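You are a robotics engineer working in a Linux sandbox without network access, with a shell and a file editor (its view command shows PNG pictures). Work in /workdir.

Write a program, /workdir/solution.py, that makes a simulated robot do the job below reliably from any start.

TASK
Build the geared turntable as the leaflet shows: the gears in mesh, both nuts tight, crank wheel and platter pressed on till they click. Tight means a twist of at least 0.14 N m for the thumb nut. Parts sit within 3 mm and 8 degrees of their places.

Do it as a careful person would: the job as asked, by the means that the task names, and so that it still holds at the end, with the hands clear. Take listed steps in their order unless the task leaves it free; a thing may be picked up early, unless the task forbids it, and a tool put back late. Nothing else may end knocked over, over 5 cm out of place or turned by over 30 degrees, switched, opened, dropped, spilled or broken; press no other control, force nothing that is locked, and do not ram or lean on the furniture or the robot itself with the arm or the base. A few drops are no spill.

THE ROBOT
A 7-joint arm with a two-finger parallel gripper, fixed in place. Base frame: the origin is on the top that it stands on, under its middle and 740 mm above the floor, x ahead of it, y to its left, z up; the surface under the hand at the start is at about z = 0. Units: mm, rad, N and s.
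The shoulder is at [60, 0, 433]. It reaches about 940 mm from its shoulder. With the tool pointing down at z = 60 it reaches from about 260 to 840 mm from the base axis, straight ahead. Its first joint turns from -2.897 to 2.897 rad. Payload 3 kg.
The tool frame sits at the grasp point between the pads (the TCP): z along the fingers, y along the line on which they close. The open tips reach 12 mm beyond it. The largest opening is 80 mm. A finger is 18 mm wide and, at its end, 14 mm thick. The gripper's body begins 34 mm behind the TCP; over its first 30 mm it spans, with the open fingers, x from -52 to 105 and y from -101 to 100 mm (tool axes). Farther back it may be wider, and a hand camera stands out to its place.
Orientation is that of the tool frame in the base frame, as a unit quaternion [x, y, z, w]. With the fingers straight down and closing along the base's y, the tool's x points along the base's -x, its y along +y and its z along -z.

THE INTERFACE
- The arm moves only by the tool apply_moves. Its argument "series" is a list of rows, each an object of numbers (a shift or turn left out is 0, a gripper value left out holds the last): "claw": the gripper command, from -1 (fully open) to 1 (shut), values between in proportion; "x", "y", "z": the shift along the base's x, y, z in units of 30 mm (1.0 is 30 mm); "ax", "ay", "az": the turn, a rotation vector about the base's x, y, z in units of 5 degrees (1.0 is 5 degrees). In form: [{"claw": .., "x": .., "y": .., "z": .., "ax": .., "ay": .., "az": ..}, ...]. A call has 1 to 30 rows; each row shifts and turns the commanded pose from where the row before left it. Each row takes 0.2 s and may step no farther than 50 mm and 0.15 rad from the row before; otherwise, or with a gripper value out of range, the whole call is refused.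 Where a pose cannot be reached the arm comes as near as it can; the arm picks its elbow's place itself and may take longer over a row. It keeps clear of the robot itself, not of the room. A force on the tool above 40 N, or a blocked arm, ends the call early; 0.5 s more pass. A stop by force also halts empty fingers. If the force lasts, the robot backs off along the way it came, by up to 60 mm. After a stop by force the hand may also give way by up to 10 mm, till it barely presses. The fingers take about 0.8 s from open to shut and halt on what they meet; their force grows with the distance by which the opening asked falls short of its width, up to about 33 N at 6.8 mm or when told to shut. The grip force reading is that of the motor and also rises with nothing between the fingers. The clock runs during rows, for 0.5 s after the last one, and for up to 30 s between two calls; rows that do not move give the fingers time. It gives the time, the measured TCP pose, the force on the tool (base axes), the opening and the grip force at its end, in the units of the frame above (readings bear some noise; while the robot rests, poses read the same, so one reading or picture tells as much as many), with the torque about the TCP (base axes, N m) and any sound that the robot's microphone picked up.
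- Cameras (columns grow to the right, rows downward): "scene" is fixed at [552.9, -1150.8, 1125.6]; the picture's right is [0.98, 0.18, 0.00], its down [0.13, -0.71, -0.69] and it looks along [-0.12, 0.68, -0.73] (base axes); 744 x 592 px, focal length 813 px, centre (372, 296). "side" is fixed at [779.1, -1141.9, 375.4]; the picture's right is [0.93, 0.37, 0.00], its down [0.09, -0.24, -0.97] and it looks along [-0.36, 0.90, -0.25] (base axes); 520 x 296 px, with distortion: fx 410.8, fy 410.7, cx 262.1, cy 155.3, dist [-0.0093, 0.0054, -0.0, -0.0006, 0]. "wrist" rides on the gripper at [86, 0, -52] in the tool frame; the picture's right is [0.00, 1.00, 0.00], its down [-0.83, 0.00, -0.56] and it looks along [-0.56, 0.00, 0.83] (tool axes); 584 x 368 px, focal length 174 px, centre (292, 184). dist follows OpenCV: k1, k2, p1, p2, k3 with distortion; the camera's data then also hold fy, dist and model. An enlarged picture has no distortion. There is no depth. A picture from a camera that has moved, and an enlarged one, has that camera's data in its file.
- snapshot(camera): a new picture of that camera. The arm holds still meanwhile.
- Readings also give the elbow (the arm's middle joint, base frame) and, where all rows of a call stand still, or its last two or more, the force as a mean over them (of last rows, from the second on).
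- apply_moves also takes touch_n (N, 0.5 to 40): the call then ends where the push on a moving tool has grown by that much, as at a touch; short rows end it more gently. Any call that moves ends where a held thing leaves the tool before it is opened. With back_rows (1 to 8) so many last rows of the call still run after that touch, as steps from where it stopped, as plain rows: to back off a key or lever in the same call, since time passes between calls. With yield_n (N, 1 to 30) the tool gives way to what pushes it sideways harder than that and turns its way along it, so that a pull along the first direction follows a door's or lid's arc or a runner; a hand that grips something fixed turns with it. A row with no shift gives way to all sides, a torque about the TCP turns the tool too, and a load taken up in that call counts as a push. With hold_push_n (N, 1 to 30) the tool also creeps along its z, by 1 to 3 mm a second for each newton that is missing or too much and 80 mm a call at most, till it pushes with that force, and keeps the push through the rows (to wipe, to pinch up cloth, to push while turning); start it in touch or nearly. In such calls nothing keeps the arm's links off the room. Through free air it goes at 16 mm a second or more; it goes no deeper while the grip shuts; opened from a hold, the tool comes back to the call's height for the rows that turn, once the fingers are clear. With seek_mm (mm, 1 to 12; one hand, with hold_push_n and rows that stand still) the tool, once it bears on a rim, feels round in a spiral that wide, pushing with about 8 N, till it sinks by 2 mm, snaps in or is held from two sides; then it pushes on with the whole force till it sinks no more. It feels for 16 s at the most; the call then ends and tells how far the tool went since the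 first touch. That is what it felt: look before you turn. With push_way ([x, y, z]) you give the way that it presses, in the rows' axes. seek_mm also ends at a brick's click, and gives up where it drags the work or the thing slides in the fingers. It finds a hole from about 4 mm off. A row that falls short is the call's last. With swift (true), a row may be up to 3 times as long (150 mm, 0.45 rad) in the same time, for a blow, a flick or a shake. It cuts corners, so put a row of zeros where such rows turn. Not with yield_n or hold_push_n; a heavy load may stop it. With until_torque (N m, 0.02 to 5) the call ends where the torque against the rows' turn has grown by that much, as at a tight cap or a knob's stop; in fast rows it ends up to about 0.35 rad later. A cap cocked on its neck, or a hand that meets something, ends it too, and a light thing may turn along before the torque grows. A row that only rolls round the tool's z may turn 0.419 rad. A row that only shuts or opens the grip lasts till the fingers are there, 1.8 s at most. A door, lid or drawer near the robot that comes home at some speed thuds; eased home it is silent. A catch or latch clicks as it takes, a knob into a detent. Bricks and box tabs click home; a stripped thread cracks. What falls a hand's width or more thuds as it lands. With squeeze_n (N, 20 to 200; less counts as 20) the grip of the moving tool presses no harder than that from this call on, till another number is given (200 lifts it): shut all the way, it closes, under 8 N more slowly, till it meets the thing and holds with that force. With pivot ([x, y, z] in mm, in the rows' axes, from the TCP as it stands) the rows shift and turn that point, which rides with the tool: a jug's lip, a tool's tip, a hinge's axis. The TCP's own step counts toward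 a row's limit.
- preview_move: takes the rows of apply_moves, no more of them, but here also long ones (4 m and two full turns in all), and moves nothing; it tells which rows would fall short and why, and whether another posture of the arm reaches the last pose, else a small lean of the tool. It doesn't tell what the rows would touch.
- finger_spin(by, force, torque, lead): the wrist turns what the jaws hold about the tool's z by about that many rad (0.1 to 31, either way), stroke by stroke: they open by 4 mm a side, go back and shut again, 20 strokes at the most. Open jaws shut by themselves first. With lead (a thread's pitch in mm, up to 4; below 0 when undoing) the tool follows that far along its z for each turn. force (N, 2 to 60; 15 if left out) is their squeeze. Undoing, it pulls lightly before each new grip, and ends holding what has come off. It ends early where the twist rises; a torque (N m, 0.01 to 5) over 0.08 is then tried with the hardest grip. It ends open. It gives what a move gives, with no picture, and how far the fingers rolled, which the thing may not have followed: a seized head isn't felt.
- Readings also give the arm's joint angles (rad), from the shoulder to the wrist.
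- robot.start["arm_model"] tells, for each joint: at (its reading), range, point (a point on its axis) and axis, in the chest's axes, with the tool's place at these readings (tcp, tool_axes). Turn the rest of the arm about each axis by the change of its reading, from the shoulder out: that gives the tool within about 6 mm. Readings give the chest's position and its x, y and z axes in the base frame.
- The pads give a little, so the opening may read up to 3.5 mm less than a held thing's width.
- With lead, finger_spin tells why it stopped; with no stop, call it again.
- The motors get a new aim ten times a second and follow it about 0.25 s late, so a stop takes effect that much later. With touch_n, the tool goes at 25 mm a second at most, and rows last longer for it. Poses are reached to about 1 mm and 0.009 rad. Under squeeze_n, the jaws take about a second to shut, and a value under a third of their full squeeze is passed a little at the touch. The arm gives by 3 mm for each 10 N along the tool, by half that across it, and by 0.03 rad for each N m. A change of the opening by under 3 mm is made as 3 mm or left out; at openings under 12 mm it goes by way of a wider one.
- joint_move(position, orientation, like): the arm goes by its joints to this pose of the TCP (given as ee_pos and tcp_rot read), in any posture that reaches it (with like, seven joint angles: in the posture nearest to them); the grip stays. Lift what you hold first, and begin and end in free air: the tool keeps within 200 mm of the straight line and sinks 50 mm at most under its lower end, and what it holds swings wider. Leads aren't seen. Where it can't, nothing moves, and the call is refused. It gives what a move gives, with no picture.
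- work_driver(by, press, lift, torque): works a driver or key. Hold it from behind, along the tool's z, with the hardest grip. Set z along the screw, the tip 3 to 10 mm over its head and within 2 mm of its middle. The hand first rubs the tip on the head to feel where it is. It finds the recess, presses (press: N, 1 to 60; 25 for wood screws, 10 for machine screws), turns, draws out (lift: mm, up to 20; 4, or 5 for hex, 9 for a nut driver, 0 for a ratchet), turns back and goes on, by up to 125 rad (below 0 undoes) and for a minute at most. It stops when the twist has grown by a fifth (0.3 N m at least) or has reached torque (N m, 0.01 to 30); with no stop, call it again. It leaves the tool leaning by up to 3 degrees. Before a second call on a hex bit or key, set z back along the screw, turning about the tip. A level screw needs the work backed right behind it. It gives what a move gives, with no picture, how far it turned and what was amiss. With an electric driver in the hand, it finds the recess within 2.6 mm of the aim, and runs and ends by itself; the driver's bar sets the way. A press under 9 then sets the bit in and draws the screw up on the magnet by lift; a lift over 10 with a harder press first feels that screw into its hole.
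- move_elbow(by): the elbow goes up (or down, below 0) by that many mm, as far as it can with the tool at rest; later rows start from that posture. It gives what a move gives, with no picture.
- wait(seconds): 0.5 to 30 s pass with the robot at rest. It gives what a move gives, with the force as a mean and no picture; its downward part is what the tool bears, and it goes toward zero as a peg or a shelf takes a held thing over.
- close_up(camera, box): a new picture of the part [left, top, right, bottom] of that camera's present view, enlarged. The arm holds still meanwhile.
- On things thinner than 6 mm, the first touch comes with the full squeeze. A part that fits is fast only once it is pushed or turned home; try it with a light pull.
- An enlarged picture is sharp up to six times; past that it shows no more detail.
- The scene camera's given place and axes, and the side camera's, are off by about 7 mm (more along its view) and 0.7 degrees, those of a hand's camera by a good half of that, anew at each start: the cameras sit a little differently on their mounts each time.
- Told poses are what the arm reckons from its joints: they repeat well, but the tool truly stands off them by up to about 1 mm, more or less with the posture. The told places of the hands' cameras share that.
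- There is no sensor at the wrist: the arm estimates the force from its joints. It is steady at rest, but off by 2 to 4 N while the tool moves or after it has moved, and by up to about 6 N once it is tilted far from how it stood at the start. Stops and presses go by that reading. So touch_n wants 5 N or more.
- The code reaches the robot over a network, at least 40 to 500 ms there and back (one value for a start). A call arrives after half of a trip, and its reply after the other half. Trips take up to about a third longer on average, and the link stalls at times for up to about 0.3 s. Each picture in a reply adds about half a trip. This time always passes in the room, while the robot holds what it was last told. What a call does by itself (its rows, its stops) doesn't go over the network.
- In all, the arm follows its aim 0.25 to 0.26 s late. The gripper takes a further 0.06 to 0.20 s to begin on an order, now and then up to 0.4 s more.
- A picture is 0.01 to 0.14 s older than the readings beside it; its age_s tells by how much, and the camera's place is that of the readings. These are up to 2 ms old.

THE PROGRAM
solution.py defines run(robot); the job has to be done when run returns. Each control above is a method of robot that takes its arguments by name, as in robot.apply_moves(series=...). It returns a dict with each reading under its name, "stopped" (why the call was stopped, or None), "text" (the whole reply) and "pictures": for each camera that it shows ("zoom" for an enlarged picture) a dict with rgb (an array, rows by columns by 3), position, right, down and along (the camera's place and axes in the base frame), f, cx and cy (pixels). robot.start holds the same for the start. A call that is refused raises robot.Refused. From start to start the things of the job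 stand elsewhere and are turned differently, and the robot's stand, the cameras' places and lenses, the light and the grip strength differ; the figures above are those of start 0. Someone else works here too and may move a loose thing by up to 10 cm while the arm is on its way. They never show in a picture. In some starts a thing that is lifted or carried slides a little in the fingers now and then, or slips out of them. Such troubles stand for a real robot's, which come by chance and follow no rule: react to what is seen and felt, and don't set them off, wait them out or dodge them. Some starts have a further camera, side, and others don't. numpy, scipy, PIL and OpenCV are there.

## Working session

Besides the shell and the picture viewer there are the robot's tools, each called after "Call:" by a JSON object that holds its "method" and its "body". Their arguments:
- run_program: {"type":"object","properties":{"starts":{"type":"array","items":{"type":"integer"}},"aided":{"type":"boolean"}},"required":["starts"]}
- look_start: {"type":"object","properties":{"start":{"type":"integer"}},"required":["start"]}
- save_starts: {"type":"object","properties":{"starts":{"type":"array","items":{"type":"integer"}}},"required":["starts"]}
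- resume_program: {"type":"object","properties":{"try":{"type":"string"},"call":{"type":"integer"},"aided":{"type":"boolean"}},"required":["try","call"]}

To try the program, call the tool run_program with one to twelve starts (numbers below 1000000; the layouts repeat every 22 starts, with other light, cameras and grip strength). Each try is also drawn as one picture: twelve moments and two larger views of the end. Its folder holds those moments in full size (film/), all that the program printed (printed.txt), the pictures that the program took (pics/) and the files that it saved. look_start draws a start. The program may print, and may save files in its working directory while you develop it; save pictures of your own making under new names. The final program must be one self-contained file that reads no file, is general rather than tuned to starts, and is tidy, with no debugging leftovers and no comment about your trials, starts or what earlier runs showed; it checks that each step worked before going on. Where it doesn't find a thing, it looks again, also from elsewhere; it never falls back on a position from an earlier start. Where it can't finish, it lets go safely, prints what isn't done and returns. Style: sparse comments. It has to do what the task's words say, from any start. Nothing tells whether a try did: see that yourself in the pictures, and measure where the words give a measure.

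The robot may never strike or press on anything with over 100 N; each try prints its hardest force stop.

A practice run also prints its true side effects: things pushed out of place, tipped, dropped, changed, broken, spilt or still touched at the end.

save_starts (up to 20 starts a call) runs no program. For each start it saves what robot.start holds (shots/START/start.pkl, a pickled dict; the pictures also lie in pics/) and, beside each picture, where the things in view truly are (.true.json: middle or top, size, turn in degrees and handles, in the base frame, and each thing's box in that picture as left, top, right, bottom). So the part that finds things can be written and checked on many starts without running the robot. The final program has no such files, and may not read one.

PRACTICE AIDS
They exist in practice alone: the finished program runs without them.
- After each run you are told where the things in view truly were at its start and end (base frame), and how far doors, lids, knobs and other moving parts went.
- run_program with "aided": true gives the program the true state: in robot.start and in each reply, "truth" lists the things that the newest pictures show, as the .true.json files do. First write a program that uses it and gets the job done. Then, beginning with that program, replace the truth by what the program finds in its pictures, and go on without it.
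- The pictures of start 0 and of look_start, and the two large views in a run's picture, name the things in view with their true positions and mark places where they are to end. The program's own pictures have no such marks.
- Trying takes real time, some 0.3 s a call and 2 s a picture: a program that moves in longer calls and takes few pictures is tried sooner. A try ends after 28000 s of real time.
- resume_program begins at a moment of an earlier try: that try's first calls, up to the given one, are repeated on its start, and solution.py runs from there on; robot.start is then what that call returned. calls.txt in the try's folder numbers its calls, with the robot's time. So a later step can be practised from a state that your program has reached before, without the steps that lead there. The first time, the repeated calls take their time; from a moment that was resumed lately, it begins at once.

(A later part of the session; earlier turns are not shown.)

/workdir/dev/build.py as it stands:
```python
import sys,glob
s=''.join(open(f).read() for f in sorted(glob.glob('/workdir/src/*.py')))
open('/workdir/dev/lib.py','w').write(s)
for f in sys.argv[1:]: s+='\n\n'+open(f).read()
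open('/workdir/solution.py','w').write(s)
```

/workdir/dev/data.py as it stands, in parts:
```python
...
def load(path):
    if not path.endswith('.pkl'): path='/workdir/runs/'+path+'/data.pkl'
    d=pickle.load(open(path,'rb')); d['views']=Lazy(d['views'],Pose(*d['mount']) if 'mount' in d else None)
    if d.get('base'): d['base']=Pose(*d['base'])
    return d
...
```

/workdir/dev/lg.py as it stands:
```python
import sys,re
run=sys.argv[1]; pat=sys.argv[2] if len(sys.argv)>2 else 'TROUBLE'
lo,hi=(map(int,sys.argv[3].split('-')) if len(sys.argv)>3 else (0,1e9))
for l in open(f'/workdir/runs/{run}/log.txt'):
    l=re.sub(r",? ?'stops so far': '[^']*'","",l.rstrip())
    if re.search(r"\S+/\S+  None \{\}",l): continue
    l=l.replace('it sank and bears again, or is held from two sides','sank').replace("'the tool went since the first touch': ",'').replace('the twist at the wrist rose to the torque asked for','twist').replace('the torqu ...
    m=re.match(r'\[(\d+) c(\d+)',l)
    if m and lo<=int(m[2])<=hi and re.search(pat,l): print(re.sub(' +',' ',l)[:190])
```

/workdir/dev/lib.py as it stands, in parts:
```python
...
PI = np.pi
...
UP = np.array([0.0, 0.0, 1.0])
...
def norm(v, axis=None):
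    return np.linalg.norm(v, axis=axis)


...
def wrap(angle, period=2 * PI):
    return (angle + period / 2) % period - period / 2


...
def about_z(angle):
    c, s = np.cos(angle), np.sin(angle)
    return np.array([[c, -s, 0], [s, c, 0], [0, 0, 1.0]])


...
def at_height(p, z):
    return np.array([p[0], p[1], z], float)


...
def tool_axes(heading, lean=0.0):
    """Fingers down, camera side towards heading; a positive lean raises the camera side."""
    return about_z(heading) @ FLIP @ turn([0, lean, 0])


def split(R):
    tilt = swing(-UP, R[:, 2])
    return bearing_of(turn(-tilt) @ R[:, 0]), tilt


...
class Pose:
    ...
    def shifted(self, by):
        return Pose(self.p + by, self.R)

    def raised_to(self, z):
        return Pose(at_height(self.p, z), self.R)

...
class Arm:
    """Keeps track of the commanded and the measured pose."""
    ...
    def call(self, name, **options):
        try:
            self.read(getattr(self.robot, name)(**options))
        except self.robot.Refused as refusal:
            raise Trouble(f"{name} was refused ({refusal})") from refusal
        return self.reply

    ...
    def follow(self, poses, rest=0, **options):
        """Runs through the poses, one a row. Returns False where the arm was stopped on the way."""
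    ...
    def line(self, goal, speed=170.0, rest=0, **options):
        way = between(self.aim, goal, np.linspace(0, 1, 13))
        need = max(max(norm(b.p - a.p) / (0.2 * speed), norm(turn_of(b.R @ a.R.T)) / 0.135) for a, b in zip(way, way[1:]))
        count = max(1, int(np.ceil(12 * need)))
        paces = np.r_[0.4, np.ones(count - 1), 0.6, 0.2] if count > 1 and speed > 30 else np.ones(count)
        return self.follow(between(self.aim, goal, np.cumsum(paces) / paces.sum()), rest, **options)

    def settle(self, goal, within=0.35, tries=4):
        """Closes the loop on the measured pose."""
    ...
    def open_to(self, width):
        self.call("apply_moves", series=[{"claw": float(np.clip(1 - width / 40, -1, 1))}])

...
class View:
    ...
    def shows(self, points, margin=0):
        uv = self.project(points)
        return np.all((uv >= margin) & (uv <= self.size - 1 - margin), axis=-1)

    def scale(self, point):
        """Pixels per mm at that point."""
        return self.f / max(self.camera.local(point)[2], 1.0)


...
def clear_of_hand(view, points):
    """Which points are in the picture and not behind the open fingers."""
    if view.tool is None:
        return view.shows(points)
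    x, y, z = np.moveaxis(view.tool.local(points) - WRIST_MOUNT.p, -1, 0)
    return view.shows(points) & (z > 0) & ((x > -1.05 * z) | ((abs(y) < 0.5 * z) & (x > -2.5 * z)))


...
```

```bash
cd /workdir; cat > dev/exp8.py <<'E'
np.set_printoptions(precision=2,suppress=True,linewidth=200)
def run(robot):
    import traceback
    arm=Arm(robot)
    def nut():
        T=robot.snapshot(camera='wrist').get('truth',[])
        t=min([t for t in T if 'nut' in t['name']],key=lambda t:norm(t['centre']-arm.pose.p))
        return np.array(t['centre']),t['yaw']
    def grip(sq): arm.call('apply_moves',series=[{'claw':1}],squeeze_n=sq)
    try:
        h=split(arm.pose.R)[0]+2.8
        home=Pose(at_height(arm.pose.p,65.0),tool_axes(h))
        def back(home): arm.open_to(31); arm.line(home,speed=30,rest=1)
        def stroke(home,sq,ang,rate):
            grip(sq); n=max(1,int(round(ang/rate)))
            arm.follow([Pose(home.p,about_z(-ang*k/n)@home.R) for k in range(1,n+1)])
            z,f=arm.pose.p[2],arm.force[2]; back(home); return z,f
        def stair(home,held,L,n=14):
            out=[]
            for k in range(n):
                if held: grip(200)
                q=max(.02,L-arm.reply['torque'][2])
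                hit=not arm.follow([Pose(home.p,about_z(-.05*k)@home.R) for k in range(1,11)],until_torque=q)
                out.append(L); L+=(.08 if k<4 else .04)*(1 if hit else -1); back(home); arm.settle(home)
            print('stair',held,np.array(out),np.mean(out[4:]).round(3),nut(),arm.heard)
        arm.follow([Pose(home.p,tool_axes(h-2.8+2.8*k/20)) for k in range(1,21)],2); arm.settle(home)
        print([(stroke(home,200,1,.1),nut()[1]) for k in range(3)])
        stair(home,False,.12); stair(home,True,.36)
        for z in (67,64,63.2,62.6):
            low=Pose(at_height(nut()[0],z),home.R); arm.line(low,speed=20,rest=2); arm.settle(low,.2,6)
            print(z,[(stroke(low,200,1.2,.1),nut()[1]) for k in range(3)],arm.heard)
        stair(low,True,.36)
        top=Pose(at_height(nut()[0],66.5),home.R); arm.line(top,speed=20,rest=2); arm.settle(top); f0=arm.force[2]; grip(20); arm.follow([arm.aim],2); prof=[]
        for k in range(16):
            arm.follow([arm.aim.shifted(-1*UP)],2); prof.append(f'{arm.pose.p[2]:.1f}:{arm.force[2]-f0:.0f}')
            if arm.pose.p[2]<63.5 or arm.stopped: break
        print('axial',arm.reply['grasp_force'],' '.join(prof))
        arm.follow([arm.aim.raised_to(arm.pose.p[2])],2); arm.open_to(31); arm.line(top,speed=20,rest=2); arm.settle(top)
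        print([(stroke(top,200,1.2,.1),nut()[1]) for k in range(3)],arm.heard)
        arm.line(top.shifted(30*UP))
    except Exception: print(traceback.format_exc()[-700:])
E
python3 dev/build.py dev/exp8.py
```

```text
(no output)
```

Call:
{"method": "resume_program", "body": {"try": "030_start9", "call": 736, "aided": true}}

```text
start 9: the program ran to its end; ended at 1453 s after 395 calls; force stops 0; side effects: none; picture: runs/033_start9/film.png
truly, at the start (base frame, mm): thrust bearing middle [284.0, 242.0, 4.0], turned 8.0 degrees; bridge pillar middle [198.0, 178.0, 18.0], turned -99.0 degrees; thrust bearing middle [402.0, 139.0, 4.0], turned -89.0 degrees; bridge pillar middle [639.0, 249.0, 18.0], turned -175.0 degrees; short spacer middle [260.0, 75.0, 8.0], turned -173.0 degrees; long spacer middle [251.0, 113.0, 13.0], turned 26.0 degrees; drive gear middle [673.0, 94.0, 24.0], turned 121.0 degrees; double gear middle [746.0, 166.0, 9.0], turned 10.0 degrees; double gear middle [611.0, 385.0, 9.0], turned 159.0 degrees; platter gear middle [804.0, 290.0, 15.0], turned 159.0 degrees; gear bridge middle [498.0, 56.0, 15.0], turned 179.0 degrees; thumb nut middle [333.0, 185.0, 6.0], turned 11.0 degrees; thumb nut middle [244.0, 389.0, 6.0], turned 54.0 degrees; crank wheel middle [856.0, 10.0, 20.0], turned 97.0 degrees; platter middle [403.0, 337.0, 10.0], turned -12.0 degrees; turntable base middle [550.0, 170.0, 32.0], turned 180.0 degrees
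truly, at the end (base frame, mm): bridge pillar middle [455.0, 172.0, 27.0], turned -129.0 degrees; thrust bearing middle [603.0, 170.0, 14.0], turned -90.0 degrees; bridge pillar middle [640.0, 169.0, 27.0], turned 156.0 degrees; short spacer middle [530.0, 171.0, 18.0], turned -145.0 degrees; long spacer middle [494.0, 171.0, 22.0], turned -13.0 degrees; drive gear middle [603.0, 170.0, 41.0], turned 127.0 degrees; double gear middle [530.0, 171.0, 34.0], turned -15.0 degrees; double gear middle [566.0, 170.0, 26.0], turned 139.0 degrees; platter gear middle [494.0, 171.0, 49.0], turned 138.0 degrees; gear bridge middle [548.0, 171.0, 47.0], turned 179.0 degrees; thumb nut middle [333.0, 185.0, 6.0], turned 11.0 degrees; thumb nut middle [641.0, 169.0, 56.0], turned -147.0 degrees; crank wheel middle [856.0, 10.0, 20.0], turned 97.0 degrees; platter middle [403.0, 337.0, 10.0], turned -12.0 degrees; turntable base middle [548.0, 170.0, 32.0], turned 179.0 degrees; parts rest middle [498.0, 56.0, 6.0], turned 179.0 degrees
[((np.float64(64.9), np.float64(0.5)), 36.0), ((np.float64(64.8), np.float64(-0.1)), 34.0), ((np.float64(64.7), np.float64(-0.2)), 34.0)]
stair False [ 0.12  0.04 -0.04  0.04  0.12  0.08  0.04  0.08  0.12  0.08  0.12  0.08  0.04 -0.  ] 0.076 (array([643., 170.,  56.]), 34.0) 
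stair True [0.36 0.28 0.36 0.28 0.2  0.24 0.28 0.32 0.28 0.32 0.28 0.32 0.36 0.32] 0.292 (array([643., 170.,  56.]), 30.0) 
67 [((np.float64(67.1), np.float64(-1.0)), 30.0), ((np.float64(67.4), np.float64(-0.6)), 29.0), ((np.float64(67.3), np.float64(0.5)), 29.0)] 
64 [((np.float64(64.4), np.float64(-1.0)), 29.0), ((np.float64(64.3), np.float64(0.2)), 28.0), ((np.float64(64.3), np.float64(0.7)), 28.0)] 
63.2 [((np.float64(63.6), np.float64(-1.0)), 27.0), ((np.float64(63.4), np.float64(-1.7)), 27.0), ((np.float64(63.5), np.float64(0.1)), 26.0)] 
62.6 [((np.float64(62.5), np.float64(1.9)), -36.0), ((np.float64(62.3), np.float64(-0.3)), -89.0), ((np.float64(62.4), np.float64(0.7)), -118.0)] 
stair True [0.36 0.28 0.36 0.28 0.36 0.4  0.36 0.32 0.28 0.24 0.28 0.32 0.28 0.32] 0.316 (array([641., 169.,  56.]), -147.0) 
axial 17.0 66.6:1 66.6:4 66.6:6 66.5:8 65.8:10 65.2:10 63.8:9 63.3:9
[((np.float64(67.0), np.float64(-0.8)), -146.0), ((np.float64(66.9), np.float64(-1.0)), -146.0), ((np.float64(66.8), np.float64(-1.1)), -147.0)]
```

```bash
cd /workdir; cat > dev/exp9.py <<'E'
np.set_printoptions(precision=2,suppress=True,linewidth=200)
def run(robot):
    import traceback
    arm=Arm(robot)
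    def nut():
        T=robot.snapshot(camera='wrist').get('truth',[])
        t=min([t for t in T if 'nut' in t['name']],key=lambda t:norm(t['centre']-arm.pose.p))
        return np.array(t['centre']),t['yaw']
    def grip(sq): arm.call('apply_moves',series=[{'claw':1}],squeeze_n=sq)
    try:
        h=split(arm.pose.R)[0]+2.8
        home=Pose(at_height(arm.pose.p,65.0),tool_axes(h))
        def back(home): arm.open_to(31); arm.line(home,speed=30,rest=1)
        def stroke(home,ang):
            grip(200); n=max(1,int(round(abs(ang)/.1)))
            arm.follow([Pose(home.p,about_z(-ang*k/n)@home.R) for k in range(1,n+1)])
            back(home); return nut()[1]
        def go(p): arm.line(p,speed=30,rest=2); arm.settle(p,.3,5)
        def push(F):
            f0=arm.force[2]; prof=[]
            for k in range(14):
                arm.follow([arm.aim.shifted(-.8*UP)],2); prof.append(f'{arm.pose.p[2]:.1f}:{arm.force[2]-f0:.0f}')
                if arm.force[2]-f0>F: break
            print('push',' '.join(prof))
        arm.follow([Pose(home.p,tool_axes(h-2.8+2.8*k/20)) for k in range(1,21)],2); arm.settle(home)
        print('stall',[stroke(home,1) for k in range(2)])
        along=Pose(home.p,tool_axes(h+wrap(PI/2-h,PI))); go(along); arm.open_to(24); push(12); go(along); arm.open_to(31); go(home)
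        print('after open press',[stroke(home,1) for k in range(3)],arm.heard)
        low=Pose(at_height(nut()[0],62.6),home.R); go(low); print('low z',arm.pose.p,arm.force)
        print('low',[stroke(low,1) for k in range(1)],arm.heard)
        home=low.raised_to(65); go(home)
        print('high',[stroke(home,1) for k in range(2)],arm.heard)
        print('undo',[stroke(home,-.7) for k in range(3)],arm.heard)
        print('high',[stroke(home,1) for k in range(3)],arm.heard)
        low=Pose(at_height(nut()[0],64),home.R); go(low); push(8); low=arm.aim
        print('pressed',[stroke(low,1) for k in range(6)],arm.heard,arm.pose.p,arm.force,nut())
        home=Pose(at_height(nut()[0],65),home.R); go(home)
        print('high',[stroke(home,1) for k in range(2)],arm.heard)
        print('undo',[stroke(home,-.7) for k in range(3)],arm.heard)
        print([(t['name'],t['centre'][2],t['tilt'],t['foot_top_z']) for t in robot.snapshot(camera='wrist')['truth']])
        arm.line(home.shifted(30*UP))
    except Exception: print(traceback.format_exc()[-700:])
E
python3 dev/build.py dev/exp9.py
```

```text
(no output)
```

Call:
{"method": "resume_program", "body": {"try": "030_start9", "call": 736, "aided": true}}

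```text
start 9: the program ran to its end; ended at 1147 s after 178 calls; force stops 0; side effects: none; picture: runs/034_start9/film.png
truly, at the start (base frame, mm): thrust bearing middle [284.0, 242.0, 4.0], turned 8.0 degrees; bridge pillar middle [198.0, 178.0, 18.0], turned -99.0 degrees; thrust bearing middle [402.0, 139.0, 4.0], turned -89.0 degrees; bridge pillar middle [639.0, 249.0, 18.0], turned -175.0 degrees; short spacer middle [260.0, 75.0, 8.0], turned -173.0 degrees; long spacer middle [251.0, 113.0, 13.0], turned 26.0 degrees; drive gear middle [673.0, 94.0, 24.0], turned 121.0 degrees; double gear middle [746.0, 166.0, 9.0], turned 10.0 degrees; double gear middle [611.0, 385.0, 9.0], turned 159.0 degrees; platter gear middle [804.0, 290.0, 15.0], turned 159.0 degrees; gear bridge middle [498.0, 56.0, 15.0], turned 179.0 degrees; thumb nut middle [333.0, 185.0, 6.0], turned 11.0 degrees; thumb nut middle [244.0, 389.0, 6.0], turned 54.0 degrees; crank wheel middle [856.0, 10.0, 20.0], turned 97.0 degrees; platter middle [403.0, 337.0, 10.0], turned -12.0 degrees; turntable base middle [550.0, 170.0, 32.0], turned 180.0 degrees
truly, at the end (base frame, mm): bridge pillar middle [438.0, 166.0, 27.0], turned -140.0 degrees; thrust bearing middle [584.0, 138.0, 14.0], turned -100.0 degrees; bridge pillar middle [620.0, 131.0, 27.0], turned 146.0 degrees; short spacer middle [512.0, 152.0, 18.0], turned -155.0 degrees; long spacer middle [476.0, 160.0, 22.0], turned -23.0 degrees; drive gear middle [583.0, 138.0, 41.0], turned 117.0 degrees; double gear middle [512.0, 152.0, 34.0], turned -25.0 degrees; double gear middle [547.0, 145.0, 26.0], turned 128.0 degrees; platter gear middle [476.0, 160.0, 49.0], turned 127.0 degrees; gear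 bridge middle [529.0, 149.0, 47.0], turned 169.0 degrees; thumb nut middle [333.0, 185.0, 6.0], turned 11.0 degrees; thumb nut middle [621.0, 131.0, 56.0], turned -62.0 degrees; crank wheel middle [856.0, 10.0, 20.0], turned 97.0 degrees; platter middle [403.0, 337.0, 10.0], turned -12.0 degrees; turntable base middle [530.0, 149.0, 32.0], turned 169.0 degrees; parts rest middle [498.0, 56.0, 6.0], turned 179.0 degrees
stall [36.0, 35.0]
push 63.9:-0 63.9:-0 62.9:-1 62.6:2 62.6:4 62.6:4 62.6:6 62.6:8 62.5:10 62.5:12
after open press [34.0, 34.0, 33.0] 
low z [643.3 169.4  62.6] [ 1.56  0.07 -1.39]
low [-9.0] 
high [-9.0, -9.0] 
undo [-8.0, -8.0, -8.0] 
high [-8.0, -8.0, -8.0] 
push 62.6:1 62.4:3 62.4:4 62.4:6 62.3:8
pressed [-58.0, -60.0, -63.0, -63.0, -63.0, -63.0]  [644.2 169.7  59.5] [ 0.7 -0.1 -0.1] (array([621., 130.,  56.]), -63.0)
high [-63.0, -63.0] 
undo [-63.0, -63.0, -62.0] 
[('bridge pillar', 27.0, 0, [10.0, 45.0]), ('thrust bearing', 14.0, 0, [10.0, 17.0]), ('bridge pillar', 27.0, 0, [9.0, 44.0]), ('short spacer', 18.0, 0, [10.0, 26.0]), ('long spacer', 22.0, 0, [10.0, 35.0]), ('drive gear', 41.0, 0, [17.0, 64.0]), ('double gear', 34.0, 0, [26.0, 43.0]), ('double gear', 26.0, 0, [17.0, 34.0]), ('platter gear', 49.0, 0, [35.0, 64.0]), ('gear bridge', 47.0, 0, [44.0, 51.0]), ('thumb nut', 6.0, 0, [0.0, 11.0]), ('thumb nut', 56.0, 0, [50.0, 61.0]), ('crank wheel', 20.0, 0, [0.0, 40.0]), ('platter', 10.0, 0, [0.0, 20.0]), ('turntable base', 32.0, 0, [0.0, 64.0]), ('parts rest', 6.0, 0, [0.0, 12.0])]
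```

```bash
cd /workdir; for s in 4 7 12 3 2 13; do echo "== $s"; n=$(python3 dev/lg.py 030_start$s 'TROUBLE' | grep -v 'does not get to its seat' | head -4 | cut -c1-150); echo "$n"; done; echo; python3 dev/lg.py 030_start4 . | grep -B7 -A3 -m1 TROUBLE | cut -c1-180; echo;  python3 dev/lg.py 030_start7 . | grep -B7 -A3 -m1 TROUBLE | cut -c1-180; echo; python3 dev/lg.py 030_start12 . 95-125| cut -c1-180; echo; python3 dev/lg.py 030_start12 . 490-520| cut -c1-180;echo; python3 dev/lg.py 030_start3 . 85-115| cut -c1-180
```

```text
== 4
[298 c252 v94] TROUBLE the arm was stopped (stopped in row 7: the held thing left the tool; the commanded pose is now the measured one) @move<travel<t
[383 c362 v177] TROUBLE no long spacer is to be seen @find<line_up<pick<fetch<build
[467 c469 v262] TROUBLE no long spacer is to be seen @find<line_up<pick<fetch<build
== 7
[196 c164 v81] TROUBLE the part is not where it was gripped @check_hold<pick<fetch<build
[575 c437 v156] TROUBLE the arm was stopped (stopped in row 6: the held thing left the tool; the commanded pose is now the measured one) @move<travel<
[803 c690 v346] TROUBLE no double gear is to be seen @find<line_up<pick<fetch<build
[1080 c996 v582] TROUBLE no double gear is to be seen @find<line_up<pick<fetch<build
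== 12
[134 c106 v62] TROUBLE the arm was stopped (stopped in row 4: the held thing left the tool; the commanded pose is now the measured one) @move<travel<t
[747 c501 v159] TROUBLE the part is not where it was gripped @check_hold<thread_on<build
== 3
[86 c98 v56] TROUBLE the part is not where it was gripped @check_hold<pick<fetch<build
[821 c721 v219] TROUBLE the thumb nut is no longer there @pick<fetch<build
[8065 c7507 v338] TROUBLE there is no clear way @travel<view_seat<build
[8072 c7520 v338] TROUBLE there is no clear way @travel<overlook<recover<build
== 2
[90 c102 v56] TROUBLE the thrust bearing is no longer there @pick<fetch<build
== 13


[270 c227 v86] base6 [ 0.22 -0.02] 0.03 m0.67
[270 c228 v87] INSPECT short spacer [-0.26 -0.15 0.42] y-45.0 m0.82 Terr[-0.4 0.2 0.4] y120 t0
[273 c231 v88] base6 [-0. 0.21] -0.00 m0.71
[278 c239 v91] LINEUP long spacer [ 462. -472.6 -0.1] t[0. 0.] y0.0 m0.85 lean0 plainTrue Terr[-0. -0.6 -0.6] y-113 t0
[292 c248 v93] hand [ 0.4 -0.2 23.6] t[ 0. -0.1] y112.4 m0.89 was [ 0.4 0. 23.6] w13.4 Terr[ 0. -0.6 -0.6] y-113 t0
[295 c250 v94] hand [ 0.6 -0.3 23.5] t[-0.1 0.1] y112.4 m0.89 was [ 0.4 -0.2 23.6] w13.4 Terr[-0.2 -0.2 0.3] y-113 t0
[298 c252 v94] line/move row 7: the held thing left the tool p[ 565.7 -322.5 100.1] F[-0. -1. -1.] w0.0
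[298 c252 v94] TROUBLE the arm was stopped (stopped in row 7: the held thing left the tool; the commanded pose is now the measured one) @move<travel<thread_on<build
[308 c268 v103] RECOVERED
[316 c271 v104] base6 [-0.05 -0.31] 0.09 m0.70
[316 c272 v105] INSPECT long spacer None

[163 c137 v73] press 10.0: -0.0 F22/32
[172 c144 v74] base6 [ 0.7 -0.49] -0.14 m0.81
[172 c145 v75] INSPECT thrust bearing [ 0.23 -0.25 1.71] y-135.1 m0.76 Terr[-0.8 -0.6 0.8] y-157 t0
[176 c148 v76] base6 [0.11 0.2 ] 0.04 m0.76
[181 c156 v79] LINEUP thrust bearing [350.4 228.9 -0.5] t[0. 0.] y0.0 m0.81 lean0 plainTrue Terr[-0.6 -0.1 -1. ] y79 t0
[194 c163 v81] hand [ 0.7 -0.1 13.3] t[-0.2 0.1] y-157.5 m0.91 was [ 0.7 0. 13.3] w17.4 Terr[-0.8 -0.7 -0.3] y79 t0
[196 c164 v81] pick/fetch row 6: the held thing left the tool p[350.1 228.7 58.5] F[-2. 0. 1.] w0.0
[196 c164 v81] TROUBLE the part is not where it was gripped @check_hold<pick<fetch<build
[208 c181 v91] RECOVERED
[218 c184 v92] base6 [ 0.14 -0.08] -0.09 m0.75
[224 c193 v96] LINEUP thrust bearing [349.8 228.7 -0.4] t[0. 0.] y0.0 m0.81 lean0 plainTrue Terr[-0.2 -0.3 -0.9] y87 t0

[112 c95 v59] LINEUP thrust bearing [271. 538.5 -1.2] t[0. 0.] y0.0 m0.79 lean0 plainTrue Terr[ 0. 0.5 -1.7] y79 t0
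[128 c102 v61] hand [-0.6 -0. 14.8] t[0.3 0. ] y-112.4 m0.90 was [-0.3 0. 14.9] w17.4 Terr[-0.5 0.9 -2.3] y79 t0
[132 c104 v62] hand [ 0.4 0. 14.2] t[-0. 0.2] y-112.4 m0.91 was [-0.6 -0. 14.8] w17.4 Terr[ 0. -0.1 -1.3] y79 t0
[134 c106 v62] line/move row 4: the held thing left the tool p[221.6 475.1 92.1] F[ 3. 0. -1.] w0.0
[134 c106 v62] TROUBLE the arm was stopped (stopped in row 4: the held thing left the tool; the commanded pose is now the measured one) @move<travel<thread_on<build
[146 c119 v68] RECOVERED
[155 c122 v69] base6 [-0.09 0.17] 0.06 m0.64
[155 c123 v70] INSPECT thrust bearing None

[737 c495 v157] hand [ 0.2 -0. 22. ] t[ 0.1 -0. ] y-144.8 m0.70 was [-0.6 0. 22.1] w13.0 Terr[ 0.2 0.9 -1.4] y-155 t0
[741 c497 v158] hand [ 0.9 -0.1 21.5] t[-0.7 0.1] y-144.3 m0.75 was [ 0.2 -0. 22. ] w12.7 Terr[ 0.1 -0.4 -1.5] y-155 t0
[747 c501 v159] hand [ 0.3 -0.2 22.5] t[-0.5 0.3] y-144.5 m0.25 was [ 0.2 -0. 22. ] w12.7 Terr[-0.6 -0.1 -1.9] y-111 t0
[747 c501 v159] TROUBLE the part is not where it was gripped @check_hold<thread_on<build
[762 c510 v159] ASIDE
[766 c518 v165] RECOVERED

[74 c89 v53] LINEUP thrust bearing [ 466.7 -393.4 -0.5] t[0. 0.] y0.0 m0.76 lean0 plainTrue Terr[-0.3 0.6 -1. ] y87 t0
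[83 c95 v54] pick/fetch row 1: the force on the tool passed its limit at 40 N (the readings are from after the stop) p[ 466.6 -393.2 13.6] F[-1. -0. 2.] w16.7
[83 c96 v55] hand [ 0.1 -0.1 13.5] t[-0.1 -0.1] y112.6 m0.94 was [ 0.2 0. 13.6] w16.7 Terr[-0.5 0.8 -0.4] y90 t0
[86 c98 v56] hand [ 0.4 -0.2 12.7] t[ 1.4 -0.2] y112.6 m0.03 was [ 0.1 -0.1 13.5] w17.6 Terr[-1. 1.6 78.4] y90 t0
[86 c98 v56] TROUBLE the part is not where it was gripped @check_hold<pick<fetch<build
[96 c106 v56] ASIDE
```

```bash
cd /workdir; cat dev/sheet.py; cat > /tmp/v.py <<'E'
import sys; sys.path.insert(0,'/workdir/dev')
from data import *
ims=[]
for run,name,lo,hi,pos in (('030_start4','long spacer',94,177,(524,-387,7)),('030_start7','double gear',156,346,(424,484,18))):
    V=load(run)['views']; c=[]
    for i in range(lo,hi):
        v=V[i]; p=np.array(pos,float)
        if v.shows(p,25) and clear_of_hand(v,p): c.append((v.scale(p),i))
    c.sort(reverse=True); print(run,c[:8])
    for s,i in c[:3]:
        v=V[i]; ims.append(cv2.resize(v.rgb,(520,330))); print([ (t['name'],t['centre'],t['tilt'],t['foot_top_z']) for t in v.truth if name in t['name']])
cv2.imwrite('/tmp/a.png',np.vstack([np.hstack(ims[:3]),np.hstack(ims[3:6])])[...,::-1])
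E
python3 /tmp/v.py;  python3 dev/lg.py 030_start7 . 425-440 | cut -c1-170
```

```text
import sys
from PIL import Image, ImageDraw
def sheet(files,out,cols=4,scale=1.0):
    ims=[Image.open(f).convert('RGB') if isinstance(f,str) else Image.fromarray(f) for f in files]
    w=int(max(i.width for i in ims)*scale);h=int(max(i.height for i in ims)*scale)
    rows=(len(ims)+cols-1)//cols
    S=Image.new('RGB',(w*cols,h*rows))
    for k,i in enumerate(ims):
        if scale!=1: i=i.resize((int(i.width*scale),int(i.height*scale)),Image.LANCZOS)
        d=ImageDraw.Draw(i); t=files[k].split('/')[-1][:-4] if isinstance(files[k],str) else str(k)
        d.rectangle([0,0,6*len(t)+4,12],fill=(0,0,0)); d.text((2,0),t,fill=(255,255,0))
        S.paste(i,((k%cols)*w,(k//cols)*h))
    S.save(out)
if __name__=='__main__':
    sheet(sys.argv[4:],sys.argv[1],int(sys.argv[2]),float(sys.argv[3]))
030_start4 [(np.float64(3.182882450896014), 167), (np.float64(3.037293518462218), 121), (np.float64(3.0364379083932387), 147), (np.float64(2.971495608149254), 153), (np.float64(2.836345189576629), 164), (np.float64(2.679366779588593), 95), (np.float64(2.6598335818012804), 106), (np.float64(2.548648376396927), 127)]
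[('long spacer', [524.0, -387.0, 7.0], 90, [-3.0, 16.0])]
[('long spacer', [524.0, -387.0, 7.0], 90, [-3.0, 16.0])]
[('long spacer', [524.0, -387.0, 7.0], 90, [-3.0, 16.0])]
030_start7 [(np.float64(6.268529211786403), 264), (np.float64(6.25065434773972), 199), (np.float64(6.174239322409154), 235), (np.float64(3.1971708794242986), 323), (np.float64(3.1528948448922933), 274), (np.float64(3.152140303657759), 327), (np.float64(3.1142648717821757), 174), (np.float64(3.107424277812681), 245)]
[('double gear', [350.0, 449.0, 26.0], 1, [17.0, 35.0]), ('double gear', [424.0, 484.0, 18.0], 0, [10.0, 27.0])]
[('double gear', [350.0, 449.0, 26.0], 1, [17.0, 35.0]), ('double gear', [424.0, 484.0, 18.0], 0, [10.0, 27.0])]
[('double gear', [350.0, 449.0, 26.0], 1, [17.0, 35.0]), ('double gear', [424.0, 484.0, 18.0], 0, [10.0, 27.0])]
[568 c432 v155] hand [-0.2 -0.2 21.9] t[0.3 0.1] y-142.5 m0.77 was [-0.2 0. 22. ] w26.3 Terr[ 0.5 -0.2 -1.2] y-75 t0
[571 c434 v156] hand [-0.7 -0. 25.9] t[ 0.4 -0.1] y-142.6 m0.75 was [-0.2 -0.2 21.9] w25.9 Terr[ 0.4 0.4 -1.4] y-75 t0
[575 c437 v156] line/move row 6: the held thing left the tool p[391.7 465.2 101.7] F[-1. 0. -1.] w0.0
[575 c437 v156] TROUBLE the arm was stopped (stopped in row 6: the held thing left the tool; the commanded pose is now the measured one) @move<travel<thread_on<build
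```

View /tmp/a.png

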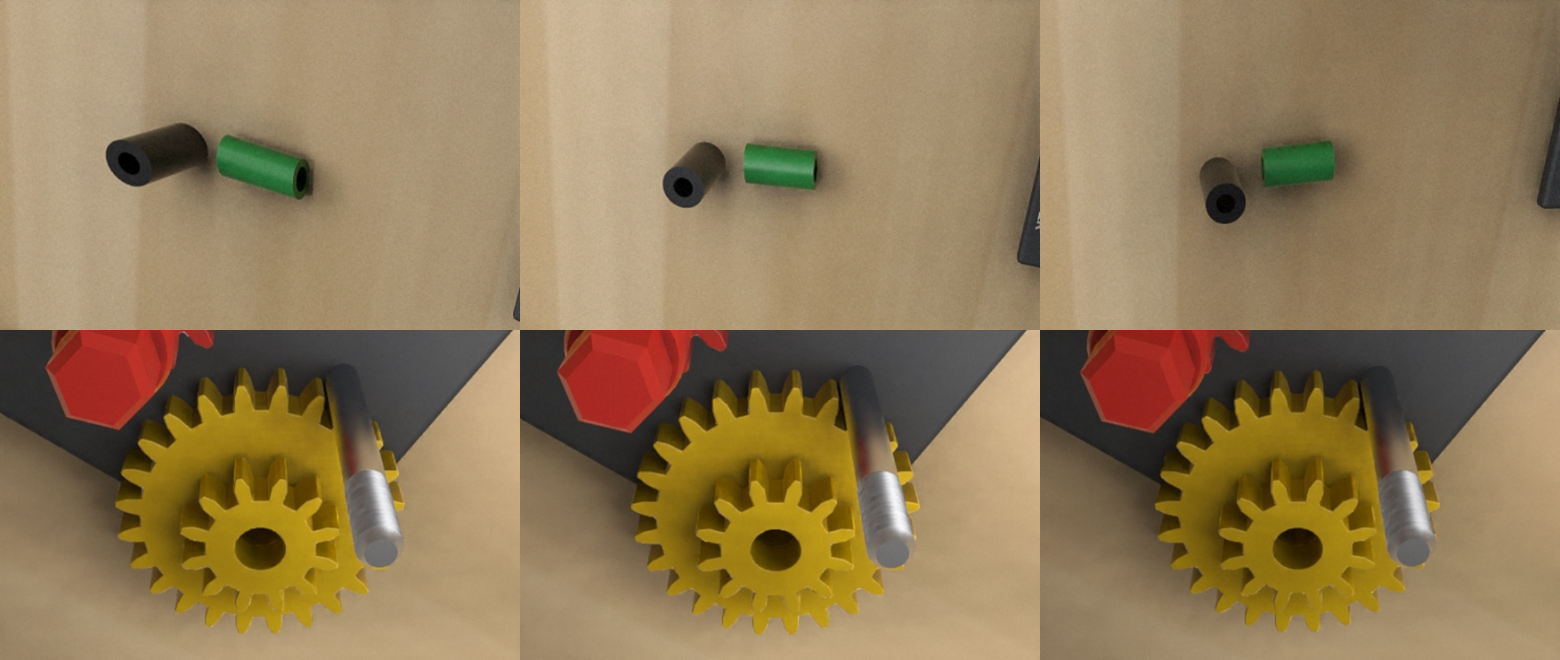

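```bash
cd /workdir; python3 dev/lg.py 030_start3 'preview|TROUBLE|base6|INSPECT|finger_spin|limit' 7150-7530 | cut -c1-250 | head -14; grep -m3 preview runs/030_start3/log.txt | cut -c1-330;  grep preview runs/030_start3/log.txt | tail -2 | cut -c1-330; for s in 1 2 4 5 7 8 9 10 11 12 13; do echo $s $(grep -c preview runs/030_start$s/log.txt) $(grep -c TURNIN runs/030_start$s/log.txt) $(grep -c SEEK runs/030_start$s/log.txt) $(grep -c ASIDE runs/030_start$s/log.txt) $(grep -o "'heard': '[a-z, ]*'" runs/030_start$s/log.txt | sort | uniq -c | tr '\n' ' '); done
```

```text
[7764 c7232 v334] drive_home/build finger_spin the grip shut on nothing {'fingers rolled': 9.093, 'strokes': 5} p[ 435.8 -125.7 57.4] F[-2. -1. -0.] w0.0
[7772 c7239 v335] base6 [-0.48 7.22] -2.19 m0.32
[7779 c7245 v337] base6 [-0.73 0.45] -0.02 m0.64
[7779 c7246 v338] INSPECT thumb nut [ 0.34 -0.06 -0.57] y-47.1 m0.80 Terr[-0.2 0.3 -1.1] y-158 t0
[8057 c7493 v338] drive_home/build finger_spin None {'fingers rolled': 5.952, 'strokes': 9} p[ 456.5 -130.6 63.7] F[-0. -1. -2.] w30.8
[8065 c7500 v338] preview would fall short: row 1, 2, 3, 4, 5 (row 1: joint 7 at its end (1 is at the shoulder); short by 0.0 mm and 0.175 rad; another posture of the arm reaches the last po
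[8065 c7501 v338] preview would fall short: row 1, 2, 3 (row 1: joint 7 at its end (1 is at the shoulder); short by 7.0 mm and 0.524 rad; another posture of the arm reaches the last pose) q[
[8065 c7502 v338] preview would fall short: row 6, 7, 8, 9, 10 (row 6: joint 7 at its end (1 is at the shoulder); short by 1.0 mm and 0.157 rad; another posture of the arm reaches the last p
[8065 c7503 v338] preview would fall short: row 6, 7, 8 (row 6: joint 7 at its end (1 is at the shoulder); short by 7.0 mm and 0.541 rad; another posture of the arm reaches the last pose) q[
[8065 c7504 v338] preview would fall short: row 6, 7, 8, 9, 10 (row 6: joint 7 at its end (1 is at the shoulder); short by 0.0 mm and 0.262 rad; another posture of the arm reaches the last p
[8065 c7505 v338] preview would fall short: row 6, 7, 8 (row 6: joint 7 at its end (1 is at the shoulder); short by 8.0 mm and 0.628 rad; another posture of the arm reaches the last pose) q[
[8065 c7506 v338] preview would fall short: row 6, 7, 8, 9, 10 (row 6: joint 2, 7 at its end (1 is at the shoulder); short by 1.0 mm and 0.279 rad; another posture of the arm reaches the las
[8065 c7507 v338] preview would fall short: row 6, 7, 8 (row 6: joint 2, 7 at its end (1 is at the shoulder); short by 7.0 mm and 0.628 rad; another posture of the arm reaches the last pose)
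[8065 c7507 v338] TROUBLE there is no clear way @travel<view_seat<build
[409 c368 v124]     preview would fall short: row 19, 20 (row 19: joint 4, 6 at its end (1 is at the shoulder); short by 7.0 mm and 0.0 rad; another posture of the arm reaches the last pose) q[-0.3   0.31 -0.04  3.02 -0.06 -0.19  0.5 ]
[409 c369 v124]     preview would fall short: row 19, 20 (row 19: joint 4, 6 at its end (1 is at the shoulder); short by 7.0 mm and 0.0 rad; another posture of the arm reaches the last pose) q[-0.3   0.31 -0.04  3.02 -0.06 -0.19  0.5 ]
[409 c370 v124]     preview would fall short: row 19, 20 (row 19: joint 4, 6 at its end (1 is at the shoulder); short by 7.0 mm and 0.0 rad; another posture of the arm reaches the last pose) q[-0.3   0.31 -0.04  3.02 -0.06 -0.19  0.5 ]
[8072 c7543 v338]     preview would fall short: row 6, 7, 8, 9, 10 (row 6: joint 2, 7 at its end (1 is at the shoulder); short by 5.0 mm and 0.175 rad; another posture of the arm reaches the last pose q[ 0.9   0.83 -0.98  2.48  1.46  0.67  1.41]
[8072 c7544 v338]     preview would fall short: row 6, 7, 8 (row 6: joint 2, 7 at its end (1 is at the shoulder); short by 7.0 mm and 0.628 rad; another posture of the arm reaches the last pose) q[ 0.9   0.83 -0.98  2.48  1.46  0.67  1.41]
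1 0 1 1 3 2 'heard': 'snap'
2 0 1 1 0 2 'heard': 'snap'
4 0 0 0 0
5 0 1 1 1 2 'heard': 'snap'
7 0 0 2 1
8 0 1 2 2 2 'heard': 'snap'
9 34 1 1 5 2 'heard': 'snap'
10 0 1 1 2 2 'heard': 'snap'
11 0 1 2 2 2 'heard': 'snap'
12 0 0 0 4 2 'heard': 'snap'
13 0 0 0 3 2 'heard': 'snap'
```

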